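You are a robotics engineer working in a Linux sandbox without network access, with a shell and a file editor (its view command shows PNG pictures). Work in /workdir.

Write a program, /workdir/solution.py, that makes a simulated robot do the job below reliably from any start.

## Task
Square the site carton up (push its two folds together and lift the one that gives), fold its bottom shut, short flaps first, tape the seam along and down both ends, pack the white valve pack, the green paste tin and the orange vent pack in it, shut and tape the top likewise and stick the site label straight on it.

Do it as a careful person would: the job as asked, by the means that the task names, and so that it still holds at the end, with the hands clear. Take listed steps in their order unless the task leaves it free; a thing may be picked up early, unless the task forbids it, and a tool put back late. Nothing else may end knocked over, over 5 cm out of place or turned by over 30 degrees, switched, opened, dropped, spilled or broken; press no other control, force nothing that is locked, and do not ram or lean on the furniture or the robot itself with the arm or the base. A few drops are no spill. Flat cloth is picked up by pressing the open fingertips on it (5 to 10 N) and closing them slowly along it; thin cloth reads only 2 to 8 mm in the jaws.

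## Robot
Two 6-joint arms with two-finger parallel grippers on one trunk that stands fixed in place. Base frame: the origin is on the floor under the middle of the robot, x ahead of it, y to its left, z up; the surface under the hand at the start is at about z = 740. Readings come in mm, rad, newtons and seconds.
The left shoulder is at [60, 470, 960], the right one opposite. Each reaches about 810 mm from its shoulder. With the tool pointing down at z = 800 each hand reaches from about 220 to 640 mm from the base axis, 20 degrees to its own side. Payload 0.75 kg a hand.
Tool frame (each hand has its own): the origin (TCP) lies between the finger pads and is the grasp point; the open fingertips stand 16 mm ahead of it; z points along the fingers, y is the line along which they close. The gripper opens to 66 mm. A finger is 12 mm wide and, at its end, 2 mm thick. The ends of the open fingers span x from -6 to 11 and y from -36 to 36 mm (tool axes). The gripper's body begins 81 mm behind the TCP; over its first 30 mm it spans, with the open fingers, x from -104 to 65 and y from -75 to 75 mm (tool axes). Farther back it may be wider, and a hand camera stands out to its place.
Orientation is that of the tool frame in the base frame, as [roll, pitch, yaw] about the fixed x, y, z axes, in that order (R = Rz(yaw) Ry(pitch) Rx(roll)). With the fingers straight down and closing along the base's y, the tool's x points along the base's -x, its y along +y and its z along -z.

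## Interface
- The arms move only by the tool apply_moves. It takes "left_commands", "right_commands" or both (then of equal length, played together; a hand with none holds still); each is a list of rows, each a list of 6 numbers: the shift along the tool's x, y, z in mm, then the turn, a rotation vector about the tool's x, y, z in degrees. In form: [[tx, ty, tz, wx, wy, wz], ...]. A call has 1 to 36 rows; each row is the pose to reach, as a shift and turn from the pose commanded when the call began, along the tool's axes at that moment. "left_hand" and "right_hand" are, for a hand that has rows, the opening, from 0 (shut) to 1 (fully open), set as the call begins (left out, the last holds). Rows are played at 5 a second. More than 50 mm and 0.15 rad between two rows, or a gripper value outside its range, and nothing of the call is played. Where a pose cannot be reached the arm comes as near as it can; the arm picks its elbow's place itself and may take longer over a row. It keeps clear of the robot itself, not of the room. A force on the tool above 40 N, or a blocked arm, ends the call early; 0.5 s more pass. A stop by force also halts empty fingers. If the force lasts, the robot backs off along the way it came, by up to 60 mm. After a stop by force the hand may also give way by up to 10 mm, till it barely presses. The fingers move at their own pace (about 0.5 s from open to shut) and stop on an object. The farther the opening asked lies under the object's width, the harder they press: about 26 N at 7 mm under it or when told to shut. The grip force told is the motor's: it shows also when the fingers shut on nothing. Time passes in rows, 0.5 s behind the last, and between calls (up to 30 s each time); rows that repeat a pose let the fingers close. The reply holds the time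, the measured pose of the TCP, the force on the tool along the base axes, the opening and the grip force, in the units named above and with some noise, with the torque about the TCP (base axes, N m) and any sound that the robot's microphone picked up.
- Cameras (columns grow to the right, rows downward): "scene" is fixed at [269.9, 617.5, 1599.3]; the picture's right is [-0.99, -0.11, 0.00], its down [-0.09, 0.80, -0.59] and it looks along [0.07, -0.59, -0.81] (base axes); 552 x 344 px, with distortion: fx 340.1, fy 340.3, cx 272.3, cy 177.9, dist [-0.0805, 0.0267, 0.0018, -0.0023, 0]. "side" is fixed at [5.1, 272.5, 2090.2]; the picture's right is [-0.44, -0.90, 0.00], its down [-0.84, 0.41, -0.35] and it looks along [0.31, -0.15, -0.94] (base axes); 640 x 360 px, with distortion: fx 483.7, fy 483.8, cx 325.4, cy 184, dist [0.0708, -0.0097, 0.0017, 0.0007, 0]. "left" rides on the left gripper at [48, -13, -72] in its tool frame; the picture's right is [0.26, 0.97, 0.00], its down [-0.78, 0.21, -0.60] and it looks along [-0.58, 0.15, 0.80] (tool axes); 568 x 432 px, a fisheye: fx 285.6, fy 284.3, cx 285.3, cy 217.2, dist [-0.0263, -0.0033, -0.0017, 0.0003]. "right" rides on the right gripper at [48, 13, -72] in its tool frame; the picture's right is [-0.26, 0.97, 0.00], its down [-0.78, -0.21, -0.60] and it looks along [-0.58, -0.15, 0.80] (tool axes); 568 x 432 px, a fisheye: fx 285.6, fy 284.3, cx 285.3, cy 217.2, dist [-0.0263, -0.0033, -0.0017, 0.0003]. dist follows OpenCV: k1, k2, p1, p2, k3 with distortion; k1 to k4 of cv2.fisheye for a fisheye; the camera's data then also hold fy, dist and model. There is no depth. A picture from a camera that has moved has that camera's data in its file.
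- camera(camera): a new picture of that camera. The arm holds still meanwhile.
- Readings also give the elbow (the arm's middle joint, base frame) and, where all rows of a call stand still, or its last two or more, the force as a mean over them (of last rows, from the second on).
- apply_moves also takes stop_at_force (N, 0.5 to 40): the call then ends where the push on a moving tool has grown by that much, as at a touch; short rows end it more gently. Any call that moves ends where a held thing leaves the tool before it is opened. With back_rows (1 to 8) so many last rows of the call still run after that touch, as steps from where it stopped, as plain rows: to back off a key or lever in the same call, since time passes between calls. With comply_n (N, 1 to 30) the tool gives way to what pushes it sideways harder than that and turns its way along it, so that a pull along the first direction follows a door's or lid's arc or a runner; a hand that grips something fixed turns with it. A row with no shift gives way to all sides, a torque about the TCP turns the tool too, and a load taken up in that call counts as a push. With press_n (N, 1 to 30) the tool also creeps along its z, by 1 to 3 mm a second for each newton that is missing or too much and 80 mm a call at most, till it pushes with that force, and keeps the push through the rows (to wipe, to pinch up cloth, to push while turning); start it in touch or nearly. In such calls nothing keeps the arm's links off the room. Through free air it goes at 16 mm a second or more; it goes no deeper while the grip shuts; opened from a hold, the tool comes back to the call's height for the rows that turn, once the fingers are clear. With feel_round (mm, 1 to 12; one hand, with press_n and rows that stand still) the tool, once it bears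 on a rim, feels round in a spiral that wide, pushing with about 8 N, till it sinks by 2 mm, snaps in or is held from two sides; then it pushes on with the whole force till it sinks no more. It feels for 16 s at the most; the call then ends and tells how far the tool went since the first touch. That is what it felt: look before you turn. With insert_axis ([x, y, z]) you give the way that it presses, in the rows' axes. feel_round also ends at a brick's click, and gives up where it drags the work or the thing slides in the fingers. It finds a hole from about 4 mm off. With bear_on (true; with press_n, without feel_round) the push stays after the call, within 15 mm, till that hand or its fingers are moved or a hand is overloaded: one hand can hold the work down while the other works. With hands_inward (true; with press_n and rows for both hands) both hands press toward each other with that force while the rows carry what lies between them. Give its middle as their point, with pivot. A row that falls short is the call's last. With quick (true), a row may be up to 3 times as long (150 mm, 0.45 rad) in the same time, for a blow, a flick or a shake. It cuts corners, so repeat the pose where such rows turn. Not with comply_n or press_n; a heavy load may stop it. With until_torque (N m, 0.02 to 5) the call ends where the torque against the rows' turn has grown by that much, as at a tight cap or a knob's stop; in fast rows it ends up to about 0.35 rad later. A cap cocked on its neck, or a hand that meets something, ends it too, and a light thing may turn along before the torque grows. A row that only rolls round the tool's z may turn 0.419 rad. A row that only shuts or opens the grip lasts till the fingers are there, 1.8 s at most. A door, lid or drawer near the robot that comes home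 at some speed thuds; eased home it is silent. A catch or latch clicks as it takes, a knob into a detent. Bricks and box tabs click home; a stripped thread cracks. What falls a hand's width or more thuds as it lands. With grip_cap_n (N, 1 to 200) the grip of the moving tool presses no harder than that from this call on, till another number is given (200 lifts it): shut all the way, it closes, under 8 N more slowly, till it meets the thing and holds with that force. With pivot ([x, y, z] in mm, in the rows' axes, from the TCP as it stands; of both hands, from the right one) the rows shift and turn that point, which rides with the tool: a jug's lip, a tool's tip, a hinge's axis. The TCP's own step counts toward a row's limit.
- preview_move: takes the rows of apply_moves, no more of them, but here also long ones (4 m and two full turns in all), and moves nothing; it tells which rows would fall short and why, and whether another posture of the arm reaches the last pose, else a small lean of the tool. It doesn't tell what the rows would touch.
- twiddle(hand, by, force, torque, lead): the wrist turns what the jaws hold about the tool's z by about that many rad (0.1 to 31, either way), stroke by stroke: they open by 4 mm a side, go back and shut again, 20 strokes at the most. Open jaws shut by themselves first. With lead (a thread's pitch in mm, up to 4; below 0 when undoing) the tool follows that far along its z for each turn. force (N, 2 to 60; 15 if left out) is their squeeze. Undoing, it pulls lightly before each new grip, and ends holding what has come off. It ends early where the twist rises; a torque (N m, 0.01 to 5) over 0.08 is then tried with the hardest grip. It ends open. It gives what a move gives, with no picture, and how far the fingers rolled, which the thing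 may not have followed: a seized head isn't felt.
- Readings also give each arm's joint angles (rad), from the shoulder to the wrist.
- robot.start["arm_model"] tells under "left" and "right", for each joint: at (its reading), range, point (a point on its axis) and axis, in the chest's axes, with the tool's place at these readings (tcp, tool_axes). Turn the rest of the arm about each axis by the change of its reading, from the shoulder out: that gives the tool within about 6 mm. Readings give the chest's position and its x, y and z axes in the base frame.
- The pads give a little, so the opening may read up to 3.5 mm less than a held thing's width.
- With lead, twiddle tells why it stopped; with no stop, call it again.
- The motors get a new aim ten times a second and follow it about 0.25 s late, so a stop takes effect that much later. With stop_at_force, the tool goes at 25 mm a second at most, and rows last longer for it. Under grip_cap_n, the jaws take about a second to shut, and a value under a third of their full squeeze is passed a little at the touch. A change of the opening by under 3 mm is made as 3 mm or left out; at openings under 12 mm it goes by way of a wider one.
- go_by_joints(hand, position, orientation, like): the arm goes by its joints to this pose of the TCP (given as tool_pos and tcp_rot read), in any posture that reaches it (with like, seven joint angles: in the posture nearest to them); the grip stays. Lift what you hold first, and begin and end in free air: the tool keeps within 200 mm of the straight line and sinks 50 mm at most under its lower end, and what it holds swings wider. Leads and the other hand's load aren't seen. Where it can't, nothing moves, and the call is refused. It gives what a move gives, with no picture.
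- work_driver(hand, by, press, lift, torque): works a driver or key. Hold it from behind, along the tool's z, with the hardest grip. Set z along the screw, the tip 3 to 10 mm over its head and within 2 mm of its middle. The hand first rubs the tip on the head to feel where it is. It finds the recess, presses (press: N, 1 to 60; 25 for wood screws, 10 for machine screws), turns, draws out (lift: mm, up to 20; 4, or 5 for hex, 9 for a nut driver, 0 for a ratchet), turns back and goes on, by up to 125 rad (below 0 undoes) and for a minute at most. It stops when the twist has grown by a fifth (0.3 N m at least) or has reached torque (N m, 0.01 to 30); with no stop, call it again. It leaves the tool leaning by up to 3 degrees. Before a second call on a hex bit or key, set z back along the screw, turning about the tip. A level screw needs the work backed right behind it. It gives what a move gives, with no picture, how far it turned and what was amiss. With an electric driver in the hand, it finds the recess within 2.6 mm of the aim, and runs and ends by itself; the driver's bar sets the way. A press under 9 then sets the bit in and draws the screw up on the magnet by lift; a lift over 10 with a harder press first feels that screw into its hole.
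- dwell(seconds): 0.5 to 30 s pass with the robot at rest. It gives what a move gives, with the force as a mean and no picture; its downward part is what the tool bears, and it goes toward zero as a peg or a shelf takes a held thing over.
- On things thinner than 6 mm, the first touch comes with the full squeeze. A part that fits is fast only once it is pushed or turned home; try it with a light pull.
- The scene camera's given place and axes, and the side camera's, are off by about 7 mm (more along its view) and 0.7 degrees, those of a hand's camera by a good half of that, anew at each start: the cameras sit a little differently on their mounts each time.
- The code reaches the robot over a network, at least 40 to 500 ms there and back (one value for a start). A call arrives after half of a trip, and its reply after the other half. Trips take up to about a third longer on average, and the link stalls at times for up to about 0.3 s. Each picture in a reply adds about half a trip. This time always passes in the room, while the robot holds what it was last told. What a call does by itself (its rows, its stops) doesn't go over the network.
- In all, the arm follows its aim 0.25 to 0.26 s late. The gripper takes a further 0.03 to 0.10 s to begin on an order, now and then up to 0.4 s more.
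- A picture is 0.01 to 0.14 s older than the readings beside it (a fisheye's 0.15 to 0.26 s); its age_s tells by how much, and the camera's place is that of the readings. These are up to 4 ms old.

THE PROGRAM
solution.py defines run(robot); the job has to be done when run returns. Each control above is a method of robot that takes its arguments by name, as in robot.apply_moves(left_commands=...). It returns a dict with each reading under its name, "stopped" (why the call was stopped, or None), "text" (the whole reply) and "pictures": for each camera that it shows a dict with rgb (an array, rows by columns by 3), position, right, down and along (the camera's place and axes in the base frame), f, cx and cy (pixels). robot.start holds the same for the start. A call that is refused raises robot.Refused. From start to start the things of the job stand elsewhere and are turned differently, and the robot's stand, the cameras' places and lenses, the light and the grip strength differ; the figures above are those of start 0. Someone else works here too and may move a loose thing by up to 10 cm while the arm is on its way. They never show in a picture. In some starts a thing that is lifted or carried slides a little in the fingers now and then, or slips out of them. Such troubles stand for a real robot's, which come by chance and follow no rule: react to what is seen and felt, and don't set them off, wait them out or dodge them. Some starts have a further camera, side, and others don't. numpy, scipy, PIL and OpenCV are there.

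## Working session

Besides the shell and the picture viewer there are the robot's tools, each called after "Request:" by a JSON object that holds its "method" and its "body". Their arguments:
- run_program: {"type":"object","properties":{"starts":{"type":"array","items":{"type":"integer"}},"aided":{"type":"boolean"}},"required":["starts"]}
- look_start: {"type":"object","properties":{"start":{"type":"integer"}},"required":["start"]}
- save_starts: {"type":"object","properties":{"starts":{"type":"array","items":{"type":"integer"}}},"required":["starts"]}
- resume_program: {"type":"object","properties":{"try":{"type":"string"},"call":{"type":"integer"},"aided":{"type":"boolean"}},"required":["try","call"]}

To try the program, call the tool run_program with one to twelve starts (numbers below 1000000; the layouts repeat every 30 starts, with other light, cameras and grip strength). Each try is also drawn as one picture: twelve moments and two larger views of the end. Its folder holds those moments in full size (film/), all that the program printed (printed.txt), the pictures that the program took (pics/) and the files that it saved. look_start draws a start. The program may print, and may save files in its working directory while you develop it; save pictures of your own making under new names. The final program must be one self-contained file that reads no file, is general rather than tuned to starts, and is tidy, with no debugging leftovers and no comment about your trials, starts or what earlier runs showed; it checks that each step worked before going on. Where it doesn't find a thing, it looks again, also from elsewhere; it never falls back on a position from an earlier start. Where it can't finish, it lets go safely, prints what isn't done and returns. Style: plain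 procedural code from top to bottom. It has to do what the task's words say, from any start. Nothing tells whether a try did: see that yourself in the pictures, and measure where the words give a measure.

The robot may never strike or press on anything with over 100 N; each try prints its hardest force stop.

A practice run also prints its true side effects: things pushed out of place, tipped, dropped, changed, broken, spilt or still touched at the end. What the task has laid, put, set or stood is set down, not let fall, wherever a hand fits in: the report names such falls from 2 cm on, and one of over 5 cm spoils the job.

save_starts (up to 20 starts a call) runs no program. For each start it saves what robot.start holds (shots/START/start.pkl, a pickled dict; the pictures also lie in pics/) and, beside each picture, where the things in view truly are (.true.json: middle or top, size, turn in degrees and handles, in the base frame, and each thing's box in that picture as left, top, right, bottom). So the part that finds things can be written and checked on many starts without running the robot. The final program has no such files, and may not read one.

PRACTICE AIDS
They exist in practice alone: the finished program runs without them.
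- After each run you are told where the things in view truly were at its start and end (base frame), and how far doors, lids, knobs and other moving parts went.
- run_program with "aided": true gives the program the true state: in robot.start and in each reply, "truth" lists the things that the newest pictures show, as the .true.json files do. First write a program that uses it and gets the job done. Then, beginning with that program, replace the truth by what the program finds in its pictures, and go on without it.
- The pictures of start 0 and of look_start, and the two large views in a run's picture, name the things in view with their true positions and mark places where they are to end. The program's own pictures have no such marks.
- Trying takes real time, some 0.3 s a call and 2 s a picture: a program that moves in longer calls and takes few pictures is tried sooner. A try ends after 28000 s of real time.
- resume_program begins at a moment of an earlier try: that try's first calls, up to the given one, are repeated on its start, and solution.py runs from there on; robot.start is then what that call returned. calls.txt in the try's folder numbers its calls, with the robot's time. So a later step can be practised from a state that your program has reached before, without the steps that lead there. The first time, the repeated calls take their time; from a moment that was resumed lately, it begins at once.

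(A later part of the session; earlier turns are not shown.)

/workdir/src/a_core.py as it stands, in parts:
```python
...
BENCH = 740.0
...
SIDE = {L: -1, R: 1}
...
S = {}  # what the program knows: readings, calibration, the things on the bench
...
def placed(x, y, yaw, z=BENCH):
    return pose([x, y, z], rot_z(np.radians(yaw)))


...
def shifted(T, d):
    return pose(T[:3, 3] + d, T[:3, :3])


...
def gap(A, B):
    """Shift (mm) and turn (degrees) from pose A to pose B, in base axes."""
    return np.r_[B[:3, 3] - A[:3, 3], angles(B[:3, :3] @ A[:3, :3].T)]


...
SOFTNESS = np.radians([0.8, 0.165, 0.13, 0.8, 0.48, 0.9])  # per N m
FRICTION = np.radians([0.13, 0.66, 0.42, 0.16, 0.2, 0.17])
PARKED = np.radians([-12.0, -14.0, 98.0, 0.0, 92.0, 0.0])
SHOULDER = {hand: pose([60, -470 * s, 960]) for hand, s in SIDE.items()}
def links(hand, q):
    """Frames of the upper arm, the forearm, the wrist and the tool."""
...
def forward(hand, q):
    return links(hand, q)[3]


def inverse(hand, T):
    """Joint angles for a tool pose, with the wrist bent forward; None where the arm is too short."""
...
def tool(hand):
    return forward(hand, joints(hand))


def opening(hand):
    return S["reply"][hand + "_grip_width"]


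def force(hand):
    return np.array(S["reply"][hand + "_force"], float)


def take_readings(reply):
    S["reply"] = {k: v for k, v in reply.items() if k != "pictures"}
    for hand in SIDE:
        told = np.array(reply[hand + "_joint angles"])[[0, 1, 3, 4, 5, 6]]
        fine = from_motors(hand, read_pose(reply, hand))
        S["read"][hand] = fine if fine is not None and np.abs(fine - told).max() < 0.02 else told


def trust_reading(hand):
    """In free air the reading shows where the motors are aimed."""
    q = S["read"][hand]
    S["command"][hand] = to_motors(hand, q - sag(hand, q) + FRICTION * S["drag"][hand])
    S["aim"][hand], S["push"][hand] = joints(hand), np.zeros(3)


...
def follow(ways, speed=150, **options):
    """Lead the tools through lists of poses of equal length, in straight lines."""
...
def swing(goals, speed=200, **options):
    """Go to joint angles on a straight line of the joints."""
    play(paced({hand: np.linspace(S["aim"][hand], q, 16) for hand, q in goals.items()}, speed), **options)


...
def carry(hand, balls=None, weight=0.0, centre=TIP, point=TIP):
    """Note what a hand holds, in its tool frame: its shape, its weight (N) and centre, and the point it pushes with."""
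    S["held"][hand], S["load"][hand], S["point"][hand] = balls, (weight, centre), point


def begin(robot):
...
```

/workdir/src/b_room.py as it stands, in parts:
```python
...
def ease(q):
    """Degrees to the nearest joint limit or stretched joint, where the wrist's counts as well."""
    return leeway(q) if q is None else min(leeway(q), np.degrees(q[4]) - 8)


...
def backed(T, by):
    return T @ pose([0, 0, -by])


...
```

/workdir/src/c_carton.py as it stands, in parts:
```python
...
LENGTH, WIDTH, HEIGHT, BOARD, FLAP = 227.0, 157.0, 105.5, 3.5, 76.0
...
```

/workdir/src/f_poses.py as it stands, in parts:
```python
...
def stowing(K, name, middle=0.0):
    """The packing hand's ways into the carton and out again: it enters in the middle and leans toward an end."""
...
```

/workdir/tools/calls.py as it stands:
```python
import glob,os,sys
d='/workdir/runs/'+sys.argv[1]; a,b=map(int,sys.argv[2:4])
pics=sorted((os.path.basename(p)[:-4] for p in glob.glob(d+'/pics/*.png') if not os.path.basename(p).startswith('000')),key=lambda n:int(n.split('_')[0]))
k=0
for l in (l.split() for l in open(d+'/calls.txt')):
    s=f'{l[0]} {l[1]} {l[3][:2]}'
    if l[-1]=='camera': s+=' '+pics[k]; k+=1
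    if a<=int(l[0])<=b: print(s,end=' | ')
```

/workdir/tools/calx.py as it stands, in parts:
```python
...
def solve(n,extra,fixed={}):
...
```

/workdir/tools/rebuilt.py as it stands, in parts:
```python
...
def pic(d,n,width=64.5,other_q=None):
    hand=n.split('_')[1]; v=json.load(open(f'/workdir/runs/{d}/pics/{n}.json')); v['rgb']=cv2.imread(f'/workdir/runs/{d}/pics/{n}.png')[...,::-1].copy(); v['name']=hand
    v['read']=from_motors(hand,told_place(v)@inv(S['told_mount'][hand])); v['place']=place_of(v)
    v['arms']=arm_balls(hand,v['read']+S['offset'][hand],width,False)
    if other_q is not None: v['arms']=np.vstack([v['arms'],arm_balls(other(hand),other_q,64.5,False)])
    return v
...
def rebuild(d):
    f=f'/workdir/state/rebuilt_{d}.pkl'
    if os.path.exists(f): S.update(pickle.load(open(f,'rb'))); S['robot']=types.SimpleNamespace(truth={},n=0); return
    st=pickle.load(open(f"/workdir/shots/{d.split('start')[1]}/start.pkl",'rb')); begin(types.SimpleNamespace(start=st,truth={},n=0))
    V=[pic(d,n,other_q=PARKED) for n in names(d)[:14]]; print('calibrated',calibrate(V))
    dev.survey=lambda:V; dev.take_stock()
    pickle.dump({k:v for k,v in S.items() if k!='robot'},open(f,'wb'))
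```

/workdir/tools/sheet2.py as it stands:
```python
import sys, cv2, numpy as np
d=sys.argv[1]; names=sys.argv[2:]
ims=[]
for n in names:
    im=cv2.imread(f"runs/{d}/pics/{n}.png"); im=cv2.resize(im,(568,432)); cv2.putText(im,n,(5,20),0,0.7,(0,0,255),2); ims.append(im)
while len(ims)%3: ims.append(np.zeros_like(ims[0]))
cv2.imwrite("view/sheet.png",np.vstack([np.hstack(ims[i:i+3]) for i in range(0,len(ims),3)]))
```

```bash
cd /workdir && python3 tools/calls.py 113_start130 405 500; echo; echo; python3 tools/calls.py 099_start117 395 445; echo; cat src/b_room.py
```

```text
405 838.1 ap | 406 839.2 dw | 407 839.4 ca 452_right | 408 843.9 ap | 409 846.1 ap | 410 847.0 ap | 411 850.6 ap | 412 852.2 ap | 413 855.4 ap | 414 859.5 ap | 415 860.9 ap | 416 863.7 ap | 417 868.2 ap | 418 869.3 dw | 419 869.4 ca 465_left | 420 873.1 ap | 421 874.6 ap | 422 875.7 dw | 423 875.8 ca 469_right | 424 880.0 ap | 425 881.1 dw | 426 881.2 ca 472_left | 427 885.1 ap | 428 886.2 dw | 429 886.3 ca 475_right | 430 892.3 ap | 431 894.4 ap | 432 895.5 dw | 433 895.6 ca 480_left | 434 897.9 ap | 435 901.1 ap | 436 902.8 ap | 437 905.0 ap | 438 907.2 ap | 439 908.9 ap | 440 910.5 ap | 441 912.8 ap | 442 914.8 ap | 443 915.6 ap | 444 918.3 ap | 445 919.4 dw | 446 919.5 ca 493_left | 447 923.8 ap | 448 924.9 dw | 449 925.0 ca 496_right | 450 928.2 ap | 451 930.2 ap | 452 931.3 dw | 453 931.5 ca 500_right | 454 934.0 ap | 455 937.2 ap | 456 938.8 ap | 457 942.6 ap | 458 944.7 dw | 459 946.0 ap | 460 948.8 ap | 461 950.1 ap | 462 952.3 dw | 463 953.5 ap | 464 955.5 ap | 465 956.9 ap | 466 959.0 dw | 467 960.3 ap | 468 961.9 ap | 469 964.0 ap | 470 968.0 ap | 471 969.5 ap | 472 971.3 ap | 473 972.7 ap | 474 974.8 ap | 475 975.6 ap | 476 976.4 ap | 477 981.7 ap | 478 986.2 ap | 479 987.3 dw | 480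 987.4 ca 528_left | 481 989.5 ap | 482 990.6 dw | 483 990.7 ca 531_right | 484 994.0 ap | 485 995.1 dw | 486 995.3 ca 535_left | 487 998.6 ap | 488 999.7 dw | 489 999.8 ca 538_right | 490 1003.0 ap | 491 1005.2 ap | 492 1006.3 dw | 493 1006.4 ca 542_right | 494 1008.9 ap | 495 1012.2 ap | 496 1013.8 ap | 497 1021.1 ap | 498 1023.8 ap | 499 1024.6 ap | 500 1025.7 dw | 

395 871.8 ap | 396 873.1 dw | 397 873.3 ca 446_left | 398 876.0 ap | 399 879.5 ap | 400 881.5 ap | 401 886.4 ap | 402 889.0 ap | 403 892.3 ap | 404 894.0 ap | 405 895.0 ap | 406 896.5 ap | 407 898.7 ap | 408 899.6 ap | 409 902.7 ap | 410 903.9 dw | 411 904.1 ca 461_left | 412 908.6 ap | 413 909.8 dw | 414 910.1 ca 464_right | 415 912.0 ap | 416 913.8 ap | 417 915.0 dw | 418 915.2 ca 468_right | 419 917.9 ap | 420 921.4 ap | 421 923.2 ap | 422 926.2 ap | 423 928.4 dw | 424 929.8 ap | 425 933.7 ap | 426 936.3 ap | 427 938.0 ap | 428 939.9 ap | 429 941.6 ap | 430 943.5 ap | 431 945.7 ap | 432 946.6 ap | 433 949.6 ap | 434 955.0 ap | 435 959.6 ap | 436 960.8 dw | 437 961.0 ca 488_left | 438 963.5 ap | 439 964.7 dw | 440 965.0 ca 491_right | 441 968.5 ap | 442 969.8 dw | 443 970.0 ca 494_left | 444 973.5 ap | 445 974.7 dw | 


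# ---------------------------------------------------------------- keeping clear

def lattice(xs, ys, zs, radius):
    return np.array([[x, y, z, radius] for x in xs for y in ys for z in zs], float)


FINGER = np.vstack([lattice(np.array([-1, 0, 1]) * wide + (z + 64) / 24, [r, thick - r], [z], r)
                    for z, wide, thick, r in ((14, 4, 2, 1), (4, 6, 6, 2), (-8, 9, 10, 3), (-20, 11, 14, 4),
                                              (-34, 14, 21, 5), (-48, 18, 26, 6), (-64, 18, 26, 6))])
HAND = np.vstack([lattice([-11, 11], np.linspace(-64, 64, 9), [-86], 11),
                  lattice([30, 52], [-22, 0, 22], [-80], 14),
                  lattice([-46, -65, -84, -103], [-11, 11], [-107, -125], 11),
                  lattice([0], [0], np.linspace(-125, -205, 5), 38)])


def grip_balls(width):
    """The gripper as balls (x, y, z, radius) in the tool frame."""
    finger = FINGER + [0, width / 2, 0, 0]
    return np.vstack([finger, finger * [1, -1, 1, 1], HAND])


def moved(T, balls):
    return np.column_stack([at(T, balls[:, :3]), balls[:, 3]])


def arm_balls(hand, q, width=None, laden=True):
    upper, fore, _, T = links(hand, q)
    held = [moved(T, S["held"][hand])] if laden and S["held"][hand] is not None else []
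    return np.vstack([moved(T, grip_balls(opening(hand) if width is None else width)),
                      moved(fore, lattice([0], [0], np.linspace(0, 280, 8), 38)),
                      moved(upper, lattice([0], [0], [180, 240, 290], 45))] + held)


def block(T, size, centre=(0, 0, 0)):
    return inv(T @ pose(centre)), np.asarray(size, float) / 2


def room(skip=()):
    return [b for name, blocks in S["room"].items() if name not in skip for b in blocks]


def distances(balls, blocks):
    """For each of some blocks, the least distance to some balls."""
    back, half = np.array([b[0] for b in blocks]), np.array([b[1] for b in blocks])
    d = np.abs(balls[:, :3] @ back[:, :3, :3].transpose(0, 2, 1) + back[:, None, :3, 3]) - half[:, None]
    return (np.linalg.norm(np.maximum(d, 0), axis=2) + np.minimum(d.max(2), 0) - balls[:, 3]).min(1)


def distance(balls, blocks):
    return distances(balls, blocks).min() if blocks else 999.0


def apart(a, b):
    d2 = (a[:, :3] ** 2).sum(1)[:, None] + (b[:, :3] ** 2).sum(1) - 2 * a[:, :3] @ b[:, :3].T
    return (np.sqrt(np.maximum(d2, 0)) - a[:, 3:] - b[:, 3]).min()


def other(hand):
    return "left" if hand == "right" else "right"


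def ease(q):
    """Degrees to the nearest joint limit or stretched joint, where the wrist's counts as well."""
    return leeway(q) if q is None else min(leeway(q), np.degrees(q[4]) - 8)


def margin(hand, poses, skip=(), width=None, beside=None, extra=()):
    """How well an arm can take a run of poses: the least of its clearance (mm) and three times its ease.

    It is to keep clear of the room, of some extra blocks and of the balls beside it."""
    path = [inverse(hand, T) for T in poses]
    least = 3 * min(ease(q) for q in path)
    if least < 0:
        return least - 50
    if len(path) > 1 and np.abs(np.diff(path, axis=0)).max() > 1.7:
        return -50.0
    blocks = room(skip) + list(extra)
    for q in path:
        balls = arm_balls(hand, q, width)
        least = min(least, distance(balls, blocks), 999 if beside is None else apart(balls, beside))
    return least


def choose(rate, options, enough=20.0):
    """The first option that is rated well enough, or else the best one; with its rating."""
    best = (-9999.0, None)
    for option in options:
        best = max(best, (rate(*option), option), key=lambda b: b[0])
        if best[0] >= enough:
            break
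    return best


LEVERS = np.array([600, 600, 500, 250, 300, 150])  # mm by which the hand moves for each joint's turn by 1 rad


def route(hand, goal, keep=25.0):
    """Corners of a way in joint angles that keeps clear of the room and the other arm.

    Only toward its ends does it come closer, and only to what is close there."""
    start, blocks, partner = S["aim"][hand], room(), arm_balls(other(hand), S["aim"][other(hand)])

    def free(q):
        balls = arm_balls(hand, q)
        return np.r_[distances(balls, blocks), apart(balls, partner) - 10]

    ends = [(q, free(q) - 2) for q in (start, goal)]

    def passable(a, b):
        count = int(np.abs(b - a) @ LEVERS / 25) + 2
        way = np.linspace(a, b, count)
        for q in way[np.argsort(np.arange(count) * 0.618 % 1)]:
            allowed = np.minimum(*(there + 40 * np.abs(q - end).max() for end, there in ends))
            if (free(q) < np.minimum(keep, allowed)).any():
                return False
        return True

    if passable(start, goal):
        return [start, goal]
    chance = np.random.default_rng(S["mishaps"])
    middles = start + np.outer(chance.uniform(0.2, 0.8, 500), goal - start)
    for middle, detour in zip(middles, np.linspace(30, 330, 500)):
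        q = middle + detour * unit(chance.normal(0, 1, 6)) / LEVERS
        if ease(q) > 2 and free(q).min() > keep and passable(start, q) and passable(q, goal):
            return [start, q, goal]
    trees = [[[start]], [[goal]]]
    for k in range(900):
        mine, theirs = trees[k % 2], trees[1 - k % 2]
        way = mine[chance.integers(len(mine))]
        lift = np.array([0, -0.5, -0.2, 0, 0, 0]) * chance.random()
        q = way[-1] + (theirs[0][0] - way[-1]) * chance.random() * 0.5 + lift + chance.normal(0, 0.08 + k / 2500, 6)
        if ease(q) < 2 or not passable(way[-1], q):
            continue
        mine.append(way + [q])
        for rest in sorted(theirs, key=lambda w: np.abs(w[-1] - q).sum())[:2]:
            if passable(q, rest[-1]):
                corners = mine[-1] + rest[::-1] if k % 2 == 0 else rest + mine[-1][::-1]
                short = [0]
                while short[-1] < len(corners) - 1:
                    i = short[-1]
                    short.append(next(j for j in range(len(corners) - 1, i, -1)
                                      if j == i + 1 or passable(corners[i], corners[j])))
                return [corners[i] for i in short]
    if keep > 10:
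        return route(hand, goal, keep / 2)
    raise Trouble(f"no clear way was found for the {hand} arm")


def make_way(hand, poses):
    """Park the other arm, if it is idle and would be in the way at some poses."""
    idle = other(hand)
    if opening(idle) > 60 and not S["push"][idle].any():
        beside = arm_balls(idle, S["aim"][idle])
        if min(apart(arm_balls(hand, q), beside) for q in solved(hand, poses)) < 45:
            travel(idle, PARKED)


def travel(hand, goal, speed=200, then=(), width=None):
    """Take an arm through free air to joint angles, or to a tool pose from which it then goes on through others.

    The fingers close to a given width on the way, but open to it only at the end."""
    if goal.shape == (4, 4):
        make_way(hand, [goal, *then])
        goal = reached(hand, goal)
    wider = width is not None and width > opening(hand) + 3
    for q in route(hand, goal)[1:]:
        swing({hand: q}, speed, grip=None if width is None or wider else {hand: width})
    if wider:
        set_grip(hand, width)


def backed(T, by):
    return T @ pose([0, 0, -by])


def withdraw(hand, back=0.0, rise=0.0, speed=70):
    """Draw a hand back along its fingers and then lift it, as far as its joints allow."""
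    T = tool(hand)
    way = [backed(T, d) for d in np.arange(5, back + 1, 5)]
    way += [shifted(backed(T, back), d * Z) for d in np.arange(5, rise + 1, 5)]
    way = [W for W in way if leeway(inverse(hand, W)) > 1]
    if way:
        follow({hand: way}, speed)


def furnish(edge):
    """The fixed things: the bench from its front edge on, and the robot's own stand."""
    S["room"]["bench"] = [block(pose([edge + 400, 0, BENCH - 100]), [800, 2400, 200])]
    S["room"]["stand"] = [block(pose([-10, 0, 735]), [400, 1300, 200])]
```

```bash
cd /workdir && cat runs/104_start117/printed.txt | head -24; python3 tools/sheet2.py 113_start130 493_left 496_right 500_right 535_left 538_right 542_right; cat tools/fric.py | head -30; grep -n "def packing_grip" -A22 src/f_poses.py
```

```text
clock: 926.2
left_tool_pos: [295.5, 207.7, 966.0]
left_tcp_rot: [3.102, 0.309, 2.222]
left_force: [3.1, -2.2, 1.7]
left_moment: [0.08, 0.16, 0.01]
left_grip_width: 65.6
left_finger_force: 0.0
left_joint angles: [0.85, -0.155, 0.0, 2.1, -0.024, 0.887, -0.052]
left_elbow: [68.0, 461.0, 1266.1]
right_tool_pos: [374.4, 128.3, 810.4]
right_tcp_rot: [3.122, 0.455, -1.995]
right_force: [-6.7, -13.4, -1.8]
right_moment: [0.19, -0.06, 0.0]
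right_grip_width: 47.6
right_finger_force: 9.2
right_joint angles: [1.072, 1.091, 0.0, 0.667, 0.065, 0.932, -0.106]
right_elbow: [200.9, -212.2, 1046.1]
right joints allow a turn about the tool's z of: [3.142, -2.967]
chest position: [-0.1, 0.1, 960.1]
chest axes: [[1.0, 0.0, 0.0], [0.0, 1.0, 0.0], [0.0, 0.0, 1.0]]
stops so far: 1, the hardest at 40 N
stopped in row 4 (right hand): the force on the tool passed its limit at 40 N (the readings are from after the stop); the commanded pose is now the measured one
right {'name': 'white valve pack', 'centre': [361.0, 114.0, 790.0], 'size': [95.0, 48.0, 38.0], 'yaw': 67.0, 'tilt': 1, 'foot_top_z': [771.0, 810.0]}
right {'name': 'orange vent pack', 'centre': [455.0, 120.0, 756.0], 'size': [60.0, 42.0, 32.0], 'yaw': -53.0, 'tilt': 0, 'foot_top_z': [740.0, 772.0]}
import sys; sys.path.insert(0,'/workdir')
import dev; from dev import *
rows=[]
class Fake:
    class Refused(Exception): pass
    def __init__(s,tr,n): s.tr=tr; s.n=n
    def __getattr__(s,k):
        def g(**kw):
            s.n+=1; kind,r=pickle.load(open(f'/workdir/runs/{s.tr}/replies/{s.n}.pkl','rb')); assert kind==k,(s.n,kind,k); return r
        return g
tr0=dev.trust_reading; last={}
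def tr(hand):
    if hand in last and not S['push'][hand].any() and last[hand][2]==S['robot'].n-1 or 1:
        if hand in last: rows.append((cur,hand==R,S['robot'].n,S['drag'][hand]-last[hand][0],np.degrees(joints(hand)-S['aim'][hand]),np.degrees(S['aim'][hand]-last[hand][1]),np.degrees(sag(hand,S['aim'][hand])-sag(hand,last[hand][1])),S['load'][hand][0]))
    last[hand]=(S['drag'][hand].copy(),joints(hand),S['robot'].n); tr0(hand)
dev.trust_reading=tr
for cur in (0,1,2,3,5,7):
    offline(f's{cur}_1'); S['robot']=Fake(S['robot'].tr,S['robot'].n); last.clear()
    try:
        for k in (1,2,3): dev.attempt(STEPS[k][1])
    except Exception as e: print(cur,repr(e)[:80])
pickle.dump(rows,open('/tmp/fric.pkl','wb'))
110:def packing_grip(name, heading=0):
111-    return good_grip(name, heading, 27, {"valve pack": 17, "paste tin": -3, "vent pack": 3}[name], 0, 13)
112-
113-
114-def headings(name):
115-    return range(0, 360, 15) if is_round(name) else (0, 180)
116-
117-
118-def stowing(K, name, middle=0.0):
119-    """The packing hand's ways into the carton and out again: it enters in the middle and leans toward an end."""
120-    end, grip = {"valve pack": -1, "paste tin": 1, "vent pack": 0}[name], packing_grip(name)
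121-
122-    def hand(x, y, rise, tilt):
123-        foot = [x + (99 + size_of(name)[2] / 2) * sind(tilt), y - grip[0, 3],
124-                8 - HEIGHT / 2 + rise + size_of(name)[1] / 2 * abs(sind(tilt))]
125-        return K @ pose(foot, turn(-tilt * Y) @ turn(90 * Z)) @ grip
126-
127-    inward = [hand(middle, 18, 185, 0), hand(middle, 20, 110, 0), hand(middle, 30, 48, 0),
128-              hand(25 * end, 31, 26, 19 * end), hand(25 * end, 31, 3, 19 * end)]
129-    return inward, [hand(25 * end, 31, 35, 19 * end), hand(middle, 30, 60, 0), hand(middle, 30, 185, 0)]
130-
131-
132-def laying(K, x, height, skew):
```

View /workdir/view/sheet.png

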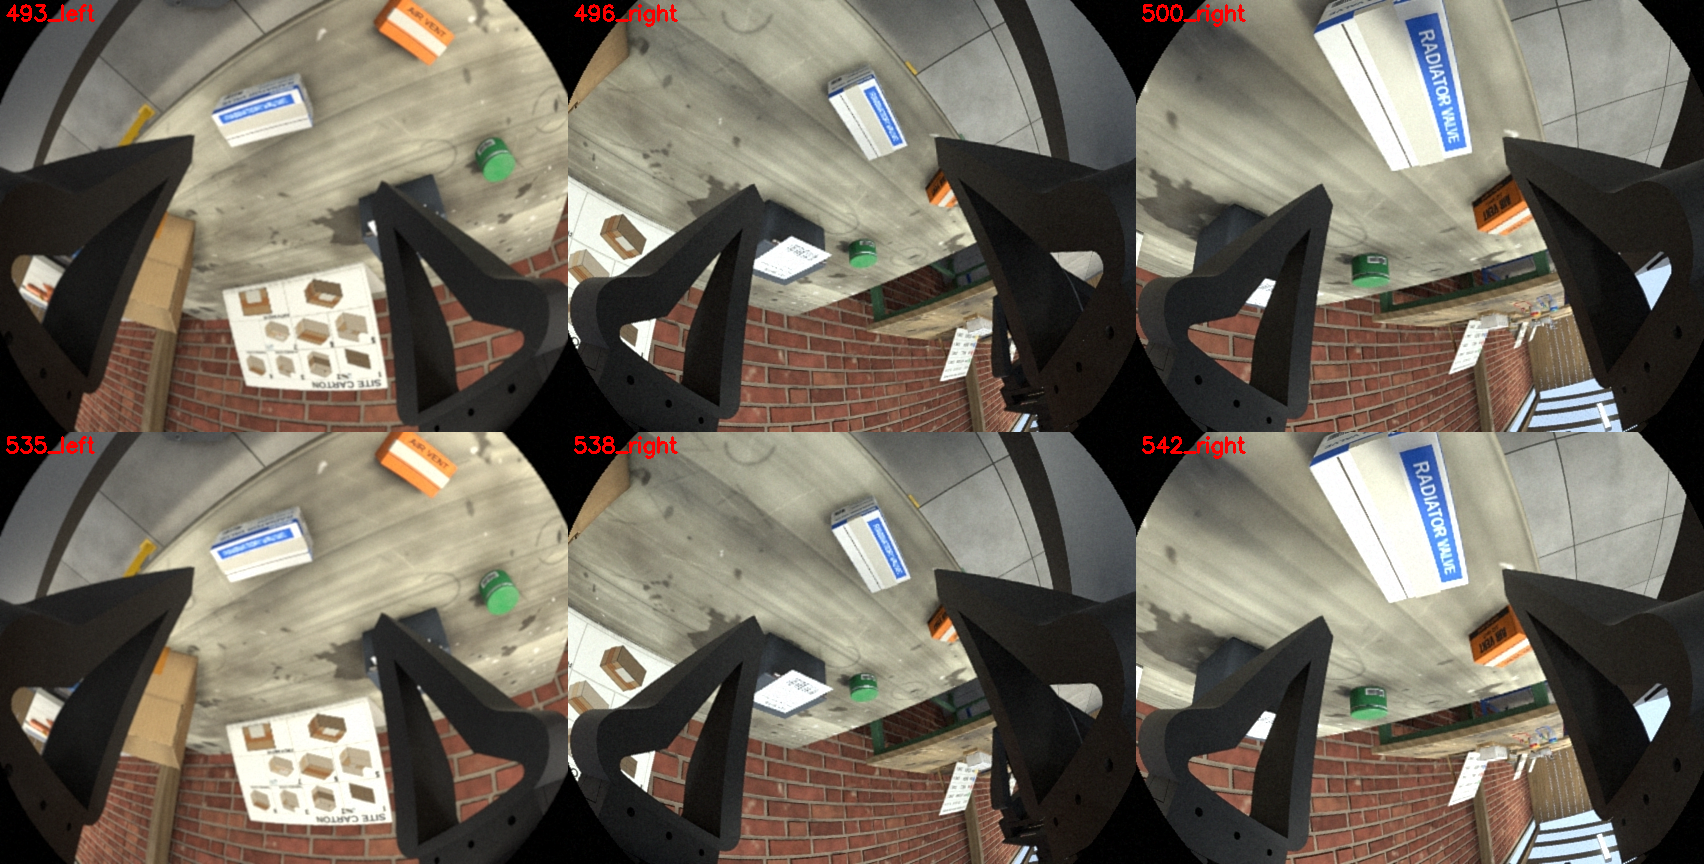

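```bash
cd /workdir
cat > /tmp/t130.py <<'EOF'
import sys; sys.path.insert(0,'/workdir/tools')
from rebuilt import *
def jac(hand,q):
    T=forward(hand,q); J=[]
    for d in np.eye(6)*1e-4:
        g=gap(T,forward(hand,q+d)); J.append(np.r_[g[:3]/1000,np.radians(g[3:])]/1e-4)
    return np.array(J).T
def ghost(hand,q,signs): return np.linalg.solve(jac(hand,q).T,signs*FRICTION/SOFTNESS)[:3]
if __name__=='__main__':
    d='113_start130'; rebuild(d); print('friction Nm',FRICTION/SOFTNESS)
    for n in ('500_right','542_right'):
        v=pic(d,n); q=v['read']+S['offset'][R]; T=backed(forward(R,q),-60)
        for rise in (0,30,60,100,170):
            q=inverse(R,shifted(T,rise*Z))-S['offset'][R]
            print(n,rise,np.degrees(q),[round(np.linalg.norm(ghost(R,q,np.array([0,a,b,0,0,0])))) for a,b in((1,1),(1,-1))])
    q=np.array([1.072, 1.091, 0.667, 0.065, 0.932, -0.106]); print('117',np.degrees(q),[round(np.linalg.norm(ghost(R,q,np.array([0,a,b,0,0,0])))) for a,b in((1,1),(1,-1))])
    for q3 in range(30,75,5):
        q[2]=np.radians(q3); print(q3,round(3*ease(q)),[round(np.linalg.norm(ghost(R,q,np.array([0,a,b,0,0,0])))) for a,b in((1,1),(1,-1))], np.hypot(*(links(R,q)[2]-SHOULDER[R])[:2,3]).round(),np.linalg.norm((links(R,q)[2]-SHOULDER[R])[:3,3]).round())
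EOF
python3 /tmp/t130.py; ls -d runs/*/replies | wc -l; ls -d runs/*/replies | tail -30 | tr '\n' ' '
```

```text
calibrated True
friction Nm [0.2 4.  3.2 0.2 0.4 0.2]
500_right 0 [ 60.1  65.   38.6  13.   50.3 -16.7] [19, 73]
500_right 30 [ 60.1  62.3  38.   12.7  53.5 -16.2] [19, 75]
500_right 60 [ 60.1  60.4  36.1  12.3  57.3 -15.7] [20, 81]
500_right 100 [ 60.1  59.2  30.8  11.9  63.7 -14.8] [25, 102]
130
runs/092_start1019/replies runs/092_start1022/replies runs/092_start21/replies runs/092_start47/replies runs/094_start61/replies runs/094_start69/replies runs/094_start73/replies runs/094_start78/replies runs/096_start62/replies runs/096_start63/replies runs/096_start65/replies runs/096_start66/replies runs/096_start67/replies runs/096_start68/replies runs/096_start72/replies runs/096_start75/replies runs/096_start76/replies runs/096_start77/replies runs/096_start79/replies runs/096_start82/replies runs/100_start117/replies runs/100_start119/replies runs/100_start91/replies runs/105_start91/replies runs/106_start91/replies runs/107_start91/replies runs/108_start91/replies runs/109_start91/replies runs/110_start91/replies runs/111_start91/replies Traceback (most recent call last):
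  File "/tmp/t130.py", line 14, in <module>
    q=inverse(R,shifted(T,rise*Z))-S['offset'][R]
      ~~~~~~~~~~~~~~~~~~~~~~~~~~~~^~~~~~~~~~~~~~~
TypeError: unsupported operand type(s) for -: 'NoneType' and 'float'
```

```bash
cd /workdir && cat > /tmp/ghost.py <<'EOF'
import sys; sys.path.insert(0,'/tmp'); sys.path.insert(0,'/workdir/tools')
from t130 import *
S['shoulder']=dict(SHOULDER)
rows=[]
for d in sorted(glob.glob('/workdir/runs/09[1-6]*/replies')+glob.glob('/workdir/runs/100*/replies')):
    tr=[l.split() for l in open(d[:-7]+'trace.txt')]
    for l in tr:
        if l[1]!='apply_' or not l[2].startswith(('travel','take_good','withdraw','survey')): continue
        try: k,r=pickle.load(open(f'{d}/{l[0]}.pkl','rb'))
        except Exception: continue
        for h in SIDE:
            if any(x[0]==h[0].upper() and x[1:].isdigit() for x in l[3:]):
                q=np.array(r[h+'_joint angles'])[[0,1,3,4,5,6]]
                rows.append((np.degrees(q[2]),np.linalg.norm(r[h+'_force']),np.linalg.norm(ghost(h,q,np.array([0,1,-1,0,0,0]))),d.split('/')[-2],l[0],l[2],h))
a=np.array([r[:3] for r in rows])
for lo in (20,30,35,40,45,50,60,70,90,120):
    m=(a[:,0]>=lo)&(a[:,0]<{20:30,50:60,60:70,70:90,90:120,120:180}.get(lo,lo+5))
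    if m.any(): print(lo,m.sum(),np.percentile(a[m,1],[50,90,100]).round(),'model',np.median(a[m,2]).round())
for r in sorted(rows,key=lambda r:-r[1])[:14]: print(np.round(r[:3]),r[3:])
import collections
print(collections.Counter((r[5].split(':')[0],r[6]) for r in rows if r[0]<45))
EOF
python3 /tmp/ghost.py; grep -l "passed its limit" runs/*/printed.txt runs/*/log.txt 2>/dev/null | tail -20
```

```text
20 13 [15. 18. 19.] model 123.0
30 26 [12. 17. 19.] model 96.0
35 159 [11. 18. 22.] model 74.0
40 219 [11. 18. 23.] model 65.0
45 295 [13. 16. 21.] model 55.0
50 666 [12. 14. 19.] model 46.0
60 671 [10. 13. 17.] model 39.0
70 1611 [ 8. 12. 27.] model 31.0
90 3043 [ 7.  9. 15.] model 26.0
120 643 [ 5.  7. 14.] model 24.0
[76. 27. 33.] ('092_start1005', '293', 'travel:160', 'left')
[43. 23. 64.] ('094_start73', '559', 'take_good:46', 'right')
[37. 22. 77.] ('096_start76', '580', 'take_good:54', 'right')
[41. 22. 67.] ('096_start67', '767', 'take_good:54', 'right')
[41. 21. 69.] ('092_start1022', '428', 'take_good:47', 'right')
[39. 21. 72.] ('094_start78', '473', 'travel:163', 'left')
[43. 21. 64.] ('096_start77', '623', 'take_good:46', 'right')
[42. 21. 65.] ('096_start75', '573', 'take_good:46', 'right')
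[47. 21. 56.] ('092_start21', '605', 'take_good:54', 'right')
[45. 21. 59.] ('092_start1019', '487', 'take_good:46', 'right')
[45. 20. 60.] ('096_start76', '531', 'take_good:54', 'right')
[39. 20. 72.] ('096_start77', '517', 'take_good:54', 'right')
[40. 20. 70.] ('092_start1019', '590', 'take_good:54', 'right')
[45. 20. 59.] ('092_start1019', '488', 'take_good:47', 'right')
Counter({('take_good', 'right'): 251, ('travel', 'left'): 96, ('withdraw', 'left'): 45, ('take_good', 'left'): 12, ('travel', 'right'): 7, ('withdraw', 'right'): 6})
runs/113_start130/printed.txt
runs/056_start4/log.txt
runs/057_start4/log.txt
runs/058_start4/log.txt
runs/064_start2/log.txt
runs/068_start0/log.txt
runs/068_start3/log.txt
runs/069_start5/log.txt
runs/069_start8/log.txt
runs/080_start18/log.txt
runs/081_start17/log.txt
runs/081_start21/log.txt
runs/081_start24/log.txt
runs/081_start27/log.txt
runs/081_start29/log.txt
runs/082_start13/log.txt
runs/086_start4/log.txt
runs/087_start17/log.txt
runs/087_start4/log.txt
runs/092_start1005/log.txt
```

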